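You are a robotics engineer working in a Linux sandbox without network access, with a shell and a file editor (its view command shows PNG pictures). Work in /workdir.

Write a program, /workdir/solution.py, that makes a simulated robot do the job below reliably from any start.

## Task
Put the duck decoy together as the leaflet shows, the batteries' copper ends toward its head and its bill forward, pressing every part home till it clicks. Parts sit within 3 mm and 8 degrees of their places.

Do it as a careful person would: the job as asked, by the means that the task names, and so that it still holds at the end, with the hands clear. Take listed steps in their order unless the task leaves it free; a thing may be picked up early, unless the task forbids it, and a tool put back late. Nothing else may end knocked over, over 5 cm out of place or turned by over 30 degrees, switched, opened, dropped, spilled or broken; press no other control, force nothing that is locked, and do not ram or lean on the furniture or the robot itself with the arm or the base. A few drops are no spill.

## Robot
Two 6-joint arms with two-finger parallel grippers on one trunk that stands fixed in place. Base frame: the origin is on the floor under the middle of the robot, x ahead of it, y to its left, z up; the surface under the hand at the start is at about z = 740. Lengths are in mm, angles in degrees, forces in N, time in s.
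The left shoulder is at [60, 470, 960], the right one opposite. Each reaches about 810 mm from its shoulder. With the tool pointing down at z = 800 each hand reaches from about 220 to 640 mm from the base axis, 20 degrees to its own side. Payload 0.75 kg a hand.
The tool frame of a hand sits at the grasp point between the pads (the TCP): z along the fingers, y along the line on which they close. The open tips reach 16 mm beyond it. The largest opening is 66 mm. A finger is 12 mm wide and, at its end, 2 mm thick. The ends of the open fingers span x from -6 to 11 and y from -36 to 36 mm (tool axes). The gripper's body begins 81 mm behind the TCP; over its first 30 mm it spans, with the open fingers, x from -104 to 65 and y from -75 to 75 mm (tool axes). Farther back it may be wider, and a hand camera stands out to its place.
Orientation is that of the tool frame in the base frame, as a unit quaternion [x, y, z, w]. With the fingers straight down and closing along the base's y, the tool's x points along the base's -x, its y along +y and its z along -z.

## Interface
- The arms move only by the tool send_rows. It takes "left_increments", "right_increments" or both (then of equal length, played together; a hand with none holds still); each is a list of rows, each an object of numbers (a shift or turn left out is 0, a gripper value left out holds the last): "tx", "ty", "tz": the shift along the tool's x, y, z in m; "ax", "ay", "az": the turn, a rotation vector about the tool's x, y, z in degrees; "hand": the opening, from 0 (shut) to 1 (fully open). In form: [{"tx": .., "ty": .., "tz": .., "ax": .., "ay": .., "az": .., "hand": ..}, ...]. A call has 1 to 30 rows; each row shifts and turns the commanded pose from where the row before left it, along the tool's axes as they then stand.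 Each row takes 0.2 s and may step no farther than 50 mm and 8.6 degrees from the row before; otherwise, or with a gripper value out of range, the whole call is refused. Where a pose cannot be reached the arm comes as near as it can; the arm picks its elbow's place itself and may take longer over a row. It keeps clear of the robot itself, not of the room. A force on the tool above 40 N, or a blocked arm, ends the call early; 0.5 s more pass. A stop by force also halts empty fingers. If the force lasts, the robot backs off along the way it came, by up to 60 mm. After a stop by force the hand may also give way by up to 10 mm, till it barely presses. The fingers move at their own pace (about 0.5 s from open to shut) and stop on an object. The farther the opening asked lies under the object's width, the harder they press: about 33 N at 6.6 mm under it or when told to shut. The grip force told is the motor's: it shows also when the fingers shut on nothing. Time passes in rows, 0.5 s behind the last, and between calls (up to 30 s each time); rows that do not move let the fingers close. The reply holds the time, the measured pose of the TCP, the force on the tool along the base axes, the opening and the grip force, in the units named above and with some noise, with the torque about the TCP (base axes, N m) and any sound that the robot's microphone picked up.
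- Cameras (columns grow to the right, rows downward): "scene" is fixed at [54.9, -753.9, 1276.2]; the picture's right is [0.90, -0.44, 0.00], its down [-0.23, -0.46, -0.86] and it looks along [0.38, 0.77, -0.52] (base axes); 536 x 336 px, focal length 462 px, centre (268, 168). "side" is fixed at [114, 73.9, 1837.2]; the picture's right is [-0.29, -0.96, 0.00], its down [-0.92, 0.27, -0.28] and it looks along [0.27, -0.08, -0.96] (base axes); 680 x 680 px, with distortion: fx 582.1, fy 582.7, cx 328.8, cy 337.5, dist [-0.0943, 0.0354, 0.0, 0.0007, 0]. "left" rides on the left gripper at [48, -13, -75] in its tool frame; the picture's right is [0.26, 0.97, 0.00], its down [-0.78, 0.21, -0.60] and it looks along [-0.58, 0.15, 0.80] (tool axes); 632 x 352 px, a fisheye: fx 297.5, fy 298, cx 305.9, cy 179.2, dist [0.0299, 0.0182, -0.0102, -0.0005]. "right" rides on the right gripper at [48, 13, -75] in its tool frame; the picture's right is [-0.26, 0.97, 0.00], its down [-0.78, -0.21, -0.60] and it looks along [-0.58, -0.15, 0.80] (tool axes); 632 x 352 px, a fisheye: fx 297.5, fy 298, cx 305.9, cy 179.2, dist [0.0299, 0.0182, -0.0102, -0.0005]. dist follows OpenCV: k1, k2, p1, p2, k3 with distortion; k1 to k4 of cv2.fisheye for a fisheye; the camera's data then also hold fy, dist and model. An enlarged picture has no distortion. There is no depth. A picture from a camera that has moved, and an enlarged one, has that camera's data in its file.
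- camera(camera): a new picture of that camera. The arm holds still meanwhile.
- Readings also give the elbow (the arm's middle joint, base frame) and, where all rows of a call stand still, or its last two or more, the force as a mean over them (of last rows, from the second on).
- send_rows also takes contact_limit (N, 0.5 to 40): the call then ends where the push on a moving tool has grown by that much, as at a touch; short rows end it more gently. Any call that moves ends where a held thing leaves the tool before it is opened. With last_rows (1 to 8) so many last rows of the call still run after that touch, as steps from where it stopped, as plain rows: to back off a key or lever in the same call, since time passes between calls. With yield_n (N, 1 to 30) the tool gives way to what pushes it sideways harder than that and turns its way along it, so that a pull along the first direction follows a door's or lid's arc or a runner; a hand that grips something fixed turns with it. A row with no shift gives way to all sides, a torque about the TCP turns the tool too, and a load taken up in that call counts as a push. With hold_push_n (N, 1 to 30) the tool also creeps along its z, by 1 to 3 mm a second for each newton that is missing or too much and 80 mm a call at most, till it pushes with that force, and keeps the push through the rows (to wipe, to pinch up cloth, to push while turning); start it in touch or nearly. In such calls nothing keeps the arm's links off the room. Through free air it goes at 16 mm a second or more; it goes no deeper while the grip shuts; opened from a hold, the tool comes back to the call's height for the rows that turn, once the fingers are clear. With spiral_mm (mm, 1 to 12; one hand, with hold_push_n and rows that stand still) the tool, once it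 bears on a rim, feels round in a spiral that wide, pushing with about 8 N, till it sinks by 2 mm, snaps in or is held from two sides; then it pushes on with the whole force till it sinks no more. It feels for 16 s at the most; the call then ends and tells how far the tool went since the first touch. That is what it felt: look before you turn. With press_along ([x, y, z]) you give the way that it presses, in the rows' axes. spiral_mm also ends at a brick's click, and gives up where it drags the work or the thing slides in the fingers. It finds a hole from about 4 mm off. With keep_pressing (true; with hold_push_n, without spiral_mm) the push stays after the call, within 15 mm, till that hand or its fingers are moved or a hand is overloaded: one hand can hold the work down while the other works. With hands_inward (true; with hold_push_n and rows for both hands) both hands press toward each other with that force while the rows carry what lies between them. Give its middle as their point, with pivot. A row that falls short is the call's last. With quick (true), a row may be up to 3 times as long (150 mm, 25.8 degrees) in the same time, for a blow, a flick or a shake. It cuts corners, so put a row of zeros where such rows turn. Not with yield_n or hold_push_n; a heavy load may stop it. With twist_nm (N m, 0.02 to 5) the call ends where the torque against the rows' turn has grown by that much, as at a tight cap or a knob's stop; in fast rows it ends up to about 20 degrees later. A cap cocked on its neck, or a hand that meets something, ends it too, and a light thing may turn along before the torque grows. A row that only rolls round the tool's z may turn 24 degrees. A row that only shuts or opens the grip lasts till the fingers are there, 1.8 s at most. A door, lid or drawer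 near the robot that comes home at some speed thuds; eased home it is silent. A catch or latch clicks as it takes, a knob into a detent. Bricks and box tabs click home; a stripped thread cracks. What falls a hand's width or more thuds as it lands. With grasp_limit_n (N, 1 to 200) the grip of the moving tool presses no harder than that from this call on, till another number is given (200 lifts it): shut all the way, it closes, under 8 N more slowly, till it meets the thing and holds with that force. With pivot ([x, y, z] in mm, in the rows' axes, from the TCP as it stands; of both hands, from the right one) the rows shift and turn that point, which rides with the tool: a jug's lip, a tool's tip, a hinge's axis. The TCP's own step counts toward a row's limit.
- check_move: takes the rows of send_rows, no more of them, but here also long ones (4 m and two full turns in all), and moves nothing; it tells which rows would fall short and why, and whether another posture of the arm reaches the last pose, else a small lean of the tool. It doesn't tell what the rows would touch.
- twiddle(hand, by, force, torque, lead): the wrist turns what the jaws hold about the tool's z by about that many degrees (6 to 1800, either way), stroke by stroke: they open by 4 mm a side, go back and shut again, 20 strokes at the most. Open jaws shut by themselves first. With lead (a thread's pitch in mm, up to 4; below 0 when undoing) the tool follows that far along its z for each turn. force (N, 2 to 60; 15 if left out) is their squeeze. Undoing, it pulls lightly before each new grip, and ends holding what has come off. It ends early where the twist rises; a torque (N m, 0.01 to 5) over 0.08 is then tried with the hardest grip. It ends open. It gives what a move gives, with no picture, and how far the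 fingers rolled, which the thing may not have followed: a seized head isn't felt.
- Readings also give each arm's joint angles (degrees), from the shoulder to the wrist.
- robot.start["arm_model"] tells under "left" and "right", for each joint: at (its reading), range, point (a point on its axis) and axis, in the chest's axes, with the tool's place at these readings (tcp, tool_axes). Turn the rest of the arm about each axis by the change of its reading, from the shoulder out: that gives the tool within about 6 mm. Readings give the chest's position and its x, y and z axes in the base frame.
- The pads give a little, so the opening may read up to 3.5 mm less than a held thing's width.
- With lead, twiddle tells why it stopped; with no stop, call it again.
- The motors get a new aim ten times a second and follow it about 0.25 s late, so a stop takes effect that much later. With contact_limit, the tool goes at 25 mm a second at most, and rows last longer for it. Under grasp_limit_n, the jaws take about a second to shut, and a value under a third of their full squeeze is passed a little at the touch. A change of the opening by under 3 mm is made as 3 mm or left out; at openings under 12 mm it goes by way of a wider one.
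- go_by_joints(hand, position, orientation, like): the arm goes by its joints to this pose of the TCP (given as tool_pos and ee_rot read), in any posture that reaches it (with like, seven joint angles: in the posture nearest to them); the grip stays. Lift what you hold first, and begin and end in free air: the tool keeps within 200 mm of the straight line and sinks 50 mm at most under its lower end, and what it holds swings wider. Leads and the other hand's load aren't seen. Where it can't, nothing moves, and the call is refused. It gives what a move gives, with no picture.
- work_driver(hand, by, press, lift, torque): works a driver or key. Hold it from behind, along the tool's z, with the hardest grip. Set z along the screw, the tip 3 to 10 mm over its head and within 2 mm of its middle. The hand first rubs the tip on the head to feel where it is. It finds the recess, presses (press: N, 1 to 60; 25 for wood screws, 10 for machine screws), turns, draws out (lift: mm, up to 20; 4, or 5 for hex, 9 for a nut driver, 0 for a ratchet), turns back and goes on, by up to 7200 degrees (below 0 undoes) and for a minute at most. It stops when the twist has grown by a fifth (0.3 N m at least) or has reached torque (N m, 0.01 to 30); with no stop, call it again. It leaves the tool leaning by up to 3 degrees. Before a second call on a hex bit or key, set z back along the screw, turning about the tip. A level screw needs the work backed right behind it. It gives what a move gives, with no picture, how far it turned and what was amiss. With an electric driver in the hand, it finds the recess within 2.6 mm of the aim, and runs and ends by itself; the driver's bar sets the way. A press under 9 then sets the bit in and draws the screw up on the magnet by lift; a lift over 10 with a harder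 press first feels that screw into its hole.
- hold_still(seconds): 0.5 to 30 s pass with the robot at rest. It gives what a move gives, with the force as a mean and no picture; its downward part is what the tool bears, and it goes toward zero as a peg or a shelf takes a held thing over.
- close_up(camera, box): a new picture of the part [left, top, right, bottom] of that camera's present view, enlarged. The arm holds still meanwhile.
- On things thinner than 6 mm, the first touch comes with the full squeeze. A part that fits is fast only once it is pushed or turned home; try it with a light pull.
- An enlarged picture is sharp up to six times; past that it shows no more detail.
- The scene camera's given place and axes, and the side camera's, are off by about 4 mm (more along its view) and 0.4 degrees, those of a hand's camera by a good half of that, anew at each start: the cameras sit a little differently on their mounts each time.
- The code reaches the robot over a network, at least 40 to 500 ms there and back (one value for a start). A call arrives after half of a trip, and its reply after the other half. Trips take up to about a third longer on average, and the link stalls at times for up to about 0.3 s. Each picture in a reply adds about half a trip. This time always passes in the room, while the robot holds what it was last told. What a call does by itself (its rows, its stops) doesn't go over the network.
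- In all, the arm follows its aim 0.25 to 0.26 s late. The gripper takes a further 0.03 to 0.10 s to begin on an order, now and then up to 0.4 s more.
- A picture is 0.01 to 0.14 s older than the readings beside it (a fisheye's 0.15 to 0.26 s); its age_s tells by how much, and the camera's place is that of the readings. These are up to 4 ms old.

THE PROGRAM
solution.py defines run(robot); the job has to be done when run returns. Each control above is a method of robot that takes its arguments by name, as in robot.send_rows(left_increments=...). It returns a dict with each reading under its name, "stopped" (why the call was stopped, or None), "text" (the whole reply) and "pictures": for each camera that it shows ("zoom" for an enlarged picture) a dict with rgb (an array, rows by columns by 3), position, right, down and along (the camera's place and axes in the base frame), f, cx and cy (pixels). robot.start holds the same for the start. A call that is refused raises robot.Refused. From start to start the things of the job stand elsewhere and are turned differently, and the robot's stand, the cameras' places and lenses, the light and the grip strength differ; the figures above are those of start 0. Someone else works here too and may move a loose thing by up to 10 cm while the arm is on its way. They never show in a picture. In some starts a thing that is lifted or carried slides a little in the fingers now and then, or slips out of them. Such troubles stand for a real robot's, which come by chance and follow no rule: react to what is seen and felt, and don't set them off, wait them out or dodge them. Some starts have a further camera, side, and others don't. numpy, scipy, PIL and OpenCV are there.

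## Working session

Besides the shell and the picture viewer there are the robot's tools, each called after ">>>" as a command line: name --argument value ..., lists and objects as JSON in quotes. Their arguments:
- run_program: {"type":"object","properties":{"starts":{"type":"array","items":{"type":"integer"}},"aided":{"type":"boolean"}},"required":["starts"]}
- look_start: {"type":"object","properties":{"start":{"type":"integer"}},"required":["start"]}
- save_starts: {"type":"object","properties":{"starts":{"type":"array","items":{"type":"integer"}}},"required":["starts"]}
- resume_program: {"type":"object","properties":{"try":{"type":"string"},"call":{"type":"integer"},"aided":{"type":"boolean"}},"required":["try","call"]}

Start 0 reads:
time_s: 0.0
left_tool_pos: [287.1, 44.4, 1050.3]
left_ee_rot: [0.001, 1.0, 0.005, -0.002]
left_force: [1.0, 0.1, -0.3]
left_torque: [0.02, 0.01, 0.01]
left_grip_width: 66.0
left_grip_force: 0.1
left_joint angles: [61.9, 26.9, 0.0, 53.7, -0.1, 100.1, 61.8]
left_elbow: [149.1, 303.0, 1200.9]
right_tool_pos: [323.0, -265.8, 1116.1]
right_ee_rot: [-0.001, 1.0, -0.003, -0.003]
right_force: [0.7, -0.5, -0.3]
right_torque: [0.03, 0.01, -0.01]
right_grip_width: 66.0
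right_grip_force: 0.1
right_joint angles: [37.9, -3.8, 0.0, 83.8, 0.0, 100.6, 37.7]
right_elbow: [91.0, -445.9, 1263.0]
chest position: [0.1, 0.0, 960.2]
chest axes: [[1.0, 0.0004, 0.0], [-0.0004, 1.0, 0.0], [0.0, 0.0, 1.0]]
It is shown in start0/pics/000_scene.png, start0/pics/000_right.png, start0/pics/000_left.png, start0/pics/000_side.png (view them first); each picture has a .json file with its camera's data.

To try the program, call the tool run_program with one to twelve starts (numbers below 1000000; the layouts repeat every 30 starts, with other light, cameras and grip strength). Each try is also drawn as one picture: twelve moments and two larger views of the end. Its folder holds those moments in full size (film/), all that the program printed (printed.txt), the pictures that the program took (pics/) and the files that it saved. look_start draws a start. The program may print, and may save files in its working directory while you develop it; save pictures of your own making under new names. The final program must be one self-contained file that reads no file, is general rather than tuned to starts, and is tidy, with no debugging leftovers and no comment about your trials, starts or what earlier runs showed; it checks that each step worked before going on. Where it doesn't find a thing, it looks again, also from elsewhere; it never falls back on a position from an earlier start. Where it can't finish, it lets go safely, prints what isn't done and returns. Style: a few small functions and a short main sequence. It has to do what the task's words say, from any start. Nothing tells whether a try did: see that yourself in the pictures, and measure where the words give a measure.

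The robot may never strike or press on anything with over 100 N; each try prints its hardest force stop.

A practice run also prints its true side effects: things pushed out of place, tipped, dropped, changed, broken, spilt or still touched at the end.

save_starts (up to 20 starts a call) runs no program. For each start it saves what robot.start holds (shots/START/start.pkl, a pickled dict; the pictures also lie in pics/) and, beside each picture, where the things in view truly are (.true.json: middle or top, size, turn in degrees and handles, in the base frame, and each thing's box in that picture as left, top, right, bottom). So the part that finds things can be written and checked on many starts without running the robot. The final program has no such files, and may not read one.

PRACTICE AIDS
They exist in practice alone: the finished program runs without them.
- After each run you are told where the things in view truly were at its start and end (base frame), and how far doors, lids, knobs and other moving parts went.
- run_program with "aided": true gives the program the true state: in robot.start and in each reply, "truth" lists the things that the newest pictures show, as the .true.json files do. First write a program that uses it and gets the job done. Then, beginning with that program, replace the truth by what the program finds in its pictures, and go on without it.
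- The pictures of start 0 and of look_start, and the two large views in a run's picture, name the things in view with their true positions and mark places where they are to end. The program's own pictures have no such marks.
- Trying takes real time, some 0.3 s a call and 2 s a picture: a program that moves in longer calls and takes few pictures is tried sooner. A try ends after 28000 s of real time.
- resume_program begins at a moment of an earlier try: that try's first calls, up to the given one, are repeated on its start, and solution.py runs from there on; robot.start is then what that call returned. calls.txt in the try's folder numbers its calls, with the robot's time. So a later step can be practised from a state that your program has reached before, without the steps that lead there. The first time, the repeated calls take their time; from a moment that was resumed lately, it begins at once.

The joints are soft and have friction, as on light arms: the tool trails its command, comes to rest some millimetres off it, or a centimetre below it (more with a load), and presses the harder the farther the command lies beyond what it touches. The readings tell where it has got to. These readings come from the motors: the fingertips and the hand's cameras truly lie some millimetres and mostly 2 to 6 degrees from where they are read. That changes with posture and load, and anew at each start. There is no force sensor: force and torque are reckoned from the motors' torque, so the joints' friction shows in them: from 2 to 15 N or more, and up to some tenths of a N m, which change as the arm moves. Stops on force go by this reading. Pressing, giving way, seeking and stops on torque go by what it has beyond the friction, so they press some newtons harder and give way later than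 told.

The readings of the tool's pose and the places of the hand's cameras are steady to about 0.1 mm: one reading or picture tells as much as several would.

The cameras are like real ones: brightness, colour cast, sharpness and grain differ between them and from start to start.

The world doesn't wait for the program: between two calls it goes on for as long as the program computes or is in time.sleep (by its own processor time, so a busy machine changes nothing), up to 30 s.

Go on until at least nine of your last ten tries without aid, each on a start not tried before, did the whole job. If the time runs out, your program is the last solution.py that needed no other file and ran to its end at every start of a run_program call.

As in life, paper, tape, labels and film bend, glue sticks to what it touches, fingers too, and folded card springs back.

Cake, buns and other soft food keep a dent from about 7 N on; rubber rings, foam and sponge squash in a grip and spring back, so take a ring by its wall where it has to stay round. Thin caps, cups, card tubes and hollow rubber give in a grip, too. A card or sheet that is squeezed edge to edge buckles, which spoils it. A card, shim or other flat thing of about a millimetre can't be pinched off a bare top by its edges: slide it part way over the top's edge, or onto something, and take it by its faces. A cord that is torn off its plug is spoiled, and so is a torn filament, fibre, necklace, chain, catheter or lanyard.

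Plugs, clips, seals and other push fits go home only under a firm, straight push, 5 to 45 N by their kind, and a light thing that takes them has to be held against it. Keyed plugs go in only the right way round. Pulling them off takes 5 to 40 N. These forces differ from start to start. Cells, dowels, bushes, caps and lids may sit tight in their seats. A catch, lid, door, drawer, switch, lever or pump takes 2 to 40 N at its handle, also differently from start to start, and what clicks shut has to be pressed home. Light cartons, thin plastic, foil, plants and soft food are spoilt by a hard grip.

```bash
cd /workdir; ls -laR . | head -60; cat start0/pics/*.json
```

```text
.:
total 16
drwxr-xr-x  4 agent agent 4096 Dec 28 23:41 .
drwxr-xr-x 22 root  root  4096 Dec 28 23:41 ..
drwxr-xr-x  2 agent agent 4096 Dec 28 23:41 pics
drwxr-xr-x  3 agent agent 4096 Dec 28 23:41 start0

./pics:
total 8
drwxr-xr-x 2 agent agent 4096 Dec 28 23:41 .
drwxr-xr-x 4 agent agent 4096 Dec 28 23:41 ..

./start0:
total 12
drwxr-xr-x 3 agent agent 4096 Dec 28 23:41 .
drwxr-xr-x 4 agent agent 4096 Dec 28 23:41 ..
drwxr-xr-x 2 agent agent 4096 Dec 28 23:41 pics

./start0/pics:
total 1600
drwxr-xr-x 2 agent agent   4096 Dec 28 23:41 .
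drwxr-xr-x 3 agent agent   4096 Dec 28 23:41 ..
-rw-r--r-- 1 agent agent    271 Jan  1  1970 000_left.json
-rw-r--r-- 1 agent agent 350856 Jan  1  1970 000_left.png
-rw-r--r-- 1 agent agent    276 Jan  1  1970 000_right.json
-rw-r--r-- 1 agent agent 319081 Jan  1  1970 000_right.png
-rw-r--r-- 1 agent agent    195 Jan  1  1970 000_scene.json
-rw-r--r-- 1 agent agent 319125 Jan  1  1970 000_scene.png
-rw-r--r-- 1 agent agent    271 Jan  1  1970 000_side.json
-rw-r--r-- 1 agent agent 621833 Jan  1  1970 000_side.png
{"position": [238.8, 31.3, 1125.5], "right": [-0.2546, 0.9669, 0.0113], "down": [0.7785, 0.198, 0.5956], "along": [0.5737, 0.1605, -0.8032], "f": 297.5, "cx": 305.9, "cy": 179.2, "fy": 298.0, "dist": [0.0299, 0.0182, -0.0102, -0.0005], "model": "fisheye", "age_s": 0.207}{"position": [275.8, -252.7, 1190.7], "right": [0.2536, 0.9673, -0.0078], "down": [0.7802, -0.1998, 0.5928], "along": [0.5718, -0.1565, -0.8052], "f": 297.5, "cx": 305.9, "cy": 179.2, "fy": 298.0, "dist": [0.0299, 0.0182, -0.0102, -0.0005], "model": "fisheye", "age_s": 0.202}{"position": [54.9, -753.9, 1276.2], "right": [0.8965, -0.443, 0.0], "down": [-0.2292, -0.4638, -0.8558], "along": [0.3791, 0.7672, -0.5174], "f": 461.6, "cx": 268.0, "cy": 168.0, "age_s": 0.025}{"position": [114.0, 73.9, 1837.2], "right": [-0.2855, -0.9584, 0.0], "down": [-0.9187, 0.2736, -0.2847], "along": [0.2729, -0.0813, -0.9586], "f": 582.1, "cx": 328.8, "cy": 337.5, "fy": 582.7, "dist": [-0.0943, 0.0354, 0.0, 0.0007, 0], "model": "radial", "age_s": 0.021}
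```

View /workdir/start0/pics/000_scene.png

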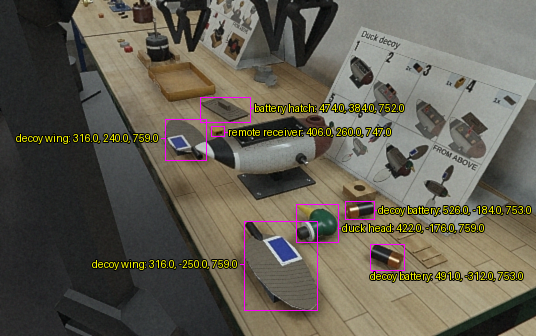

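View /workdir/start0/pics/000_right.png

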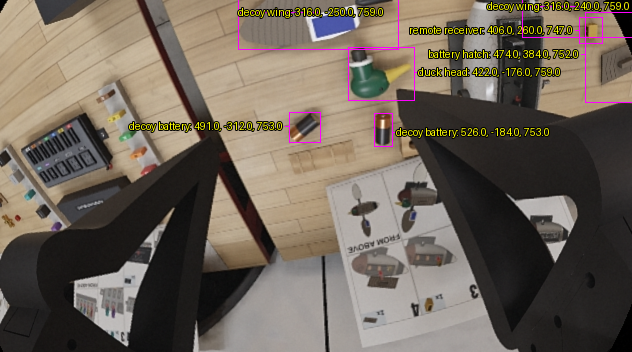

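View /workdir/start0/pics/000_left.png

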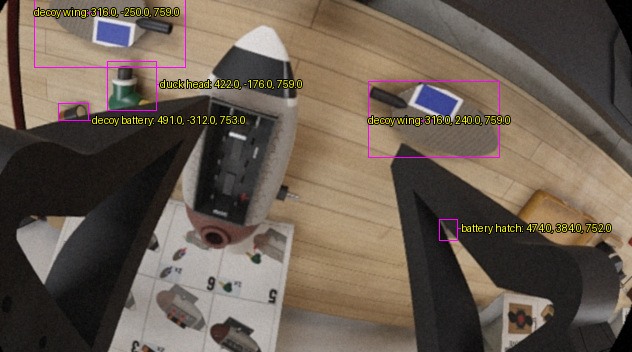

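View /workdir/start0/pics/000_side.png

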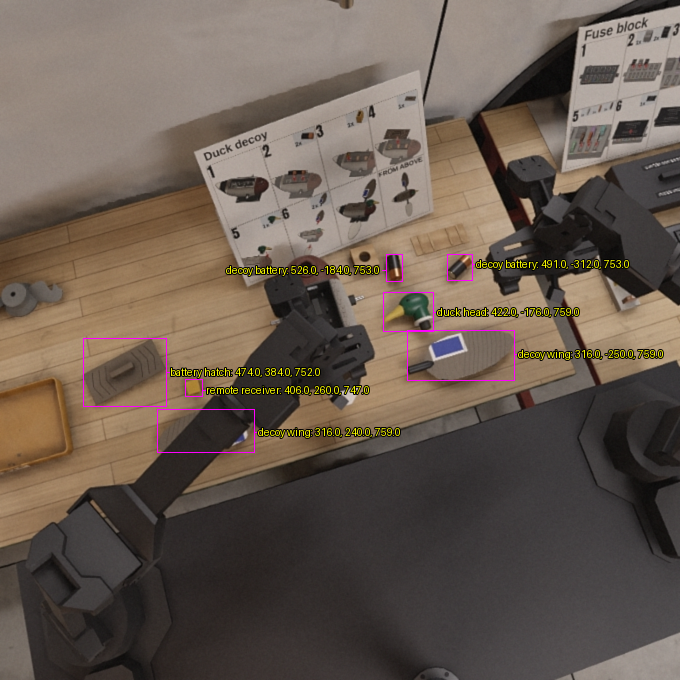

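>>> save_starts --starts '[0,1,2,3,4,5,6,7,8,9,10,11,12,13,14,15,16,17,18,19]'

```text
shots/0: start.pkl, pics/000_scene.true.json, pics/000_right.true.json, pics/000_left.true.json, pics/000_side.true.json
shots/1: start.pkl, pics/000_scene.true.json, pics/000_right.true.json, pics/000_left.true.json, pics/000_side.true.json
shots/2: start.pkl, pics/000_scene.true.json, pics/000_right.true.json, pics/000_left.true.json, pics/000_side.true.json
shots/3: start.pkl, pics/000_scene.true.json, pics/000_right.true.json, pics/000_left.true.json, pics/000_side.true.json
shots/4: start.pkl, pics/000_scene.true.json, pics/000_right.true.json, pics/000_left.true.json, pics/000_side.true.json
shots/5: start.pkl, pics/000_scene.true.json, pics/000_right.true.json, pics/000_left.true.json, pics/000_side.true.json
shots/6: start.pkl, pics/000_scene.true.json, pics/000_right.true.json, pics/000_left.true.json, pics/000_side.true.json
shots/7: start.pkl, pics/000_scene.true.json, pics/000_right.true.json, pics/000_left.true.json, pics/000_side.true.json
shots/8: start.pkl, pics/000_scene.true.json, pics/000_right.true.json, pics/000_left.true.json, pics/000_side.true.json
shots/9: start.pkl, pics/000_scene.true.json, pics/000_right.true.json, pics/000_left.true.json, pics/000_side.true.json
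shots/10: start.pkl, pics/000_scene.true.json, pics/000_right.true.json, pics/000_left.true.json, pics/000_side.true.json
shots/11: start.pkl, pics/000_scene.true.json, pics/000_right.true.json, pics/000_left.true.json, pics/000_side.true.json
shots/12: start.pkl, pics/000_scene.true.json, pics/000_right.true.json, pics/000_left.true.json, pics/000_side.true.json
shots/13: start.pkl, pics/000_scene.true.json, pics/000_right.true.json, pics/000_left.true.json, pics/000_side.true.json
shots/14: start.pkl, pics/000_scene.true.json, pics/000_right.true.json, pics/000_left.true.json, pics/000_side.true.json
shots/15: start.pkl, pics/000_scene.true.json, pics/000_right.true.json, pics/000_left.true.json, pics/000_side.true.json
shots/16: start.pkl, pics/000_scene.true.json, pics/000_right.true.json, pics/000_left.true.json, pics/000_side.true.json
shots/17: start.pkl, pics/000_scene.true.json, pics/000_right.true.json, pics/000_left.true.json, pics/000_side.true.json
shots/18: start.pkl, pics/000_scene.true.json, pics/000_right.true.json, pics/000_left.true.json, pics/000_side.true.json
shots/19: start.pkl, pics/000_scene.true.json, pics/000_right.true.json, pics/000_left.true.json, pics/000_side.true.json
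```

```bash
cd /workdir; nproc; free -g; python3 -c "import numpy, scipy, cv2, PIL; print(numpy.__version__, scipy.__version__, cv2.__version__, PIL.__version__)"; python3 --version; pip list 2>/dev/null | head -50
```

```text
2
               total        used        free      shared  buff/cache   available
Mem:               3           0           3           0           0           3
Swap:              0           0           0
2.3.5 1.16.1 4.12.0 12.3.0
Python 3.13.15
```

>>> save_starts --starts '[20,21,22,23,24,25,26,27,28,29]'

```text
shots/20: start.pkl, pics/000_scene.true.json, pics/000_right.true.json, pics/000_left.true.json, pics/000_side.true.json
shots/21: start.pkl, pics/000_scene.true.json, pics/000_right.true.json, pics/000_left.true.json, pics/000_side.true.json
shots/22: start.pkl, pics/000_scene.true.json, pics/000_right.true.json, pics/000_left.true.json, pics/000_side.true.json
shots/23: start.pkl, pics/000_scene.true.json, pics/000_right.true.json, pics/000_left.true.json, pics/000_side.true.json
shots/24: start.pkl, pics/000_scene.true.json, pics/000_right.true.json, pics/000_left.true.json, pics/000_side.true.json
shots/25: start.pkl, pics/000_scene.true.json, pics/000_right.true.json, pics/000_left.true.json, pics/000_side.true.json
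shots/26: start.pkl, pics/000_scene.true.json, pics/000_right.true.json, pics/000_left.true.json, pics/000_side.true.json
shots/27: start.pkl, pics/000_scene.true.json, pics/000_right.true.json, pics/000_left.true.json, pics/000_side.true.json
shots/28: start.pkl, pics/000_scene.true.json, pics/000_right.true.json, pics/000_left.true.json, pics/000_side.true.json
shots/29: start.pkl, pics/000_scene.true.json, pics/000_right.true.json, pics/000_left.true.json, pics/000_side.true.json
```

```bash
cd /workdir; ls shots/0 shots/0/pics; cat shots/0/pics/000_side.true.json; echo; python3 -c "
import pickle,pprint
d=pickle.load(open('shots/0/start.pkl','rb'))
for k,v in d.items():
    if k=='pictures':
        for c,p in v.items():
            print(c,{a:(b if a!='rgb' else b.shape) for a,b in p.items()})
    else:
        print(k,':',v)
"
```

```text
shots/0:
pics
start.pkl

shots/0/pics:
000_left.json
000_left.png
000_left.true.json
000_right.json
000_right.png
000_right.true.json
000_scene.json
000_scene.png
000_scene.true.json
000_side.json
000_side.png
000_side.true.json
{"time_s": 0.0, "things": [{"name": "decoy battery", "centre": [491.0, -312.0, 753.0], "size": [50.0, 26.0, 26.0], "yaw": -63.0, "tilt": 0, "foot_top_z": [740.0, 766.0], "box": [447, 254, 472, 280]}, {"name": "decoy battery", "centre": [526.0, -184.0, 753.0], "size": [50.0, 26.0, 26.0], "yaw": 171.0, "tilt": 0, "foot_top_z": [740.0, 766.0], "box": [386, 254, 402, 281]}, {"name": "remote receiver", "centre": [406.0, 260.0, 747.0], "size": [14.0, 26.0, 25.0], "yaw": 93.0, "tilt": 90, "foot_top_z": [740.0, 754.0], "box": [185, 379, 202, 396]}, {"name": "battery hatch", "centre": [474.0, 384.0, 752.0], "size": [150.0, 70.0, 25.0], "yaw": 102.0, "tilt": 0, "foot_top_z": [740.0, 765.0], "box": [83, 338, 166, 406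]}, {"name": "duck head", "centre": [422.0, -176.0, 759.0], "size": [97.0, 39.0, 78.0], "yaw": 92.0, "tilt": 87, "foot_top_z": [738.0, 780.0], "box": [383, 292, 433, 331]}, {"name": "decoy wing", "centre": [316.0, 240.0, 759.0], "size": [84.0, 16.0, 220.0], "yaw": 0.0, "tilt": 90, "foot_top_z": [751.0, 768.0], "box": [157, 409, 254, 452]}, {"name": "decoy wing", "centre": [316.0, -250.0, 759.0], "size": [84.0, 16.0, 220.0], "yaw": -180.0, "tilt": 90, "foot_top_z": [751.0, 767.0], "box": [407, 330, 514, 380]}]}
stopped : None
text : time_s: 0.0
left_tool_pos: [287.1, 44.4, 1050.3]
left_ee_rot: [0.001, 1.0, 0.005, -0.002]
left_force: [1.0, 0.1, -0.3]
left_torque: [0.02, 0.01, 0.01]
left_grip_width: 66.0
left_grip_force: 0.1
left_joint angles: [61.9, 26.9, 0.0, 53.7, -0.1, 100.1, 61.8]
left_elbow: [149.1, 303.0, 1200.9]
right_tool_pos: [323.0, -265.8, 1116.1]
right_ee_rot: [-0.001, 1.0, -0.003, -0.003]
right_force: [0.7, -0.5, -0.3]
right_torque: [0.03, 0.01, -0.01]
right_grip_width: 66.0
right_grip_force: 0.1
right_joint angles: [37.9, -3.8, 0.0, 83.8, 0.0, 100.6, 37.7]
right_elbow: [91.0, -445.9, 1263.0]
chest position: [0.1, 0.0, 960.2]
chest axes: [[1.0, 0.0004, 0.0], [-0.0004, 1.0, 0.0], [0.0, 0.0, 1.0]]
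time_s : 0.0
left_tool_pos : [287.1, 44.4, 1050.3]
left_ee_rot : [0.001, 1.0, 0.005, -0.002]
left_force : [1.0, 0.1, -0.3]
left_torque : [0.02, 0.01, 0.01]
left_grip_width : 66.0
left_grip_force : 0.1
left_joint angles : [61.9, 26.9, 0.0, 53.7, -0.1, 100.1, 61.8]
left_elbow : [149.1, 303.0, 1200.9]
right_tool_pos : [323.0, -265.8, 1116.1]
right_ee_rot : [-0.001, 1.0, -0.003, -0.003]
right_force : [0.7, -0.5, -0.3]
right_torque : [0.03, 0.01, -0.01]
right_grip_width : 66.0
right_grip_force : 0.1
right_joint angles : [37.9, -3.8, 0.0, 83.8, 0.0, 100.6, 37.7]
right_elbow : [91.0, -445.9, 1263.0]
chest position : [0.1, 0.0, 960.2]
chest axes : [[1.0, 0.0004, 0.0], [-0.0004, 1.0, 0.0], [0.0, 0.0, 1.0]]
scene {'position': array([  54.9, -753.9, 1276.2]), 'right': array([ 0.8965, -0.443 ,  0.    ]), 'down': array([-0.2292, -0.4638, -0.8558]), 'along': array([ 0.3791,  0.7672, -0.5174]), 'f': 461.6, 'cx': 268.0, 'cy': 168.0, 'age_s': 0.025, 'rgb': (336, 536, 3)}
right {'position': array([ 275.8, -252.7, 1190.7]), 'right': array([ 0.2536,  0.9673, -0.0078]), 'down': array([ 0.7802, -0.1998,  0.5928]), 'along': array([ 0.5718, -0.1565, -0.8052]), 'f': 297.5, 'cx': 305.9, 'cy': 179.2, 'fy': 298.0, 'dist': array([ 0.0299,  0.0182, -0.0102, -0.0005]), 'model': 'fisheye', 'age_s': 0.202, 'rgb': (352, 632, 3)}
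left {'position': array([ 238.8,   31.3, 1125.5]), 'right': array([-0.2546,  0.9669,  0.0113]), 'down': array([0.7785, 0.198 , 0.5956]), 'along': array([ 0.5737,  0.1605, -0.8032]), 'f': 297.5, 'cx': 305.9, 'cy': 179.2, 'fy': 298.0, 'dist': array([ 0.0299,  0.0182, -0.0102, -0.0005]), 'model': 'fisheye', 'age_s': 0.207, 'rgb': (352, 632, 3)}
side {'position': array([ 114. ,   73.9, 1837.2]), 'right': array([-0.2855, -0.9584,  0.    ]), 'down': array([-0.9187,  0.2736, -0.2847]), 'along': array([ 0.2729, -0.0813, -0.9586]), 'f': 582.1, 'cx': 328.8, 'cy': 337.5, 'fy': 582.7, 'dist': array([-0.0943,  0.0354,  0.    ,  0.0007,  0.    ]), 'model': 'radial', 'age_s': 0.021, 'rgb': (680, 680, 3)}
arm_model : {'left': {'at': [61.94, 26.91, 0.0, 53.66, -0.05, 100.11, 61.75], 'range': [[-175.0, 175.0], [-104.0, 70.0], [0.0, 0.0], [2.0, 178.0], [-175.0, 175.0], [-105.0, 126.0], [-175.0, 175.0]], 'point': [[60.0, 470.0, -48.0], [60.0, 470.0, 0.0], [60.0, 470.0, 0.0], [148.8, 303.3, 240.6], [241.6, 129.2, 273.3], [288.0, 42.2, 289.7], [287.5, 43.3, 185.0]], 'axis': [[0.0, 0.0, -1.0], [0.8825, 0.4704, 0.0], [0.0, 0.0, 0.0], [0.8825, 0.4704, 0.0], [-0.464, 0.8706, -0.1638], [0.8824, 0.4705, 0.0009], [0.0048, -0.0109, 0.9999]], 'slides': [False, False, False, False, False, False, False], 'tcp': [287.2, 44.3, 90.0], 'tool_axes': [[-1.0, 0.0024, 0.004], [0.0024, 0.9999, 0.0109], [-0.004, 0.0109, -0.9999]]}, 'right': {'at': [37.85, -3.84, 0.0, 83.75, -0.04, 100.64, 37.73], 'range': [[-175.0, 175.0], [-104.0, 70.0], [0.0, 0.0], [2.0, 178.0], [-175.0, 175.0], [-105.0, 126.0], [-175.0, 175.0]], 'point': [[60.0, -470.0, -48.1], [60.0, -470.0, 0.0], [60.0, -470.0, 0.0], [91.1, -445.9, 303.3], [246.5, -325.0, 338.3], [324.3, -264.6, 355.9], [323.5, -265.3, 251.1]], 'axis': [[0.0, 0.0, 1.0], [-0.6137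, 0.7896, 0.0], [0.0, 0.0, 0.0], [-0.6137, 0.7896, 0.0], [0.7774, 0.6042, 0.1752], [-0.6136, 0.7897, -0.0007], [-0.0072, -0.0065, -1.0]], 'slides': [False, False, False, False, False, False, False], 'tcp': [322.9, -265.9, 156.1], 'tool_axes': [[-1.0, -0.0013, 0.0064], [-0.0013, 1.0, -0.0065], [-0.0064, -0.0065, -1.0]]}}
```

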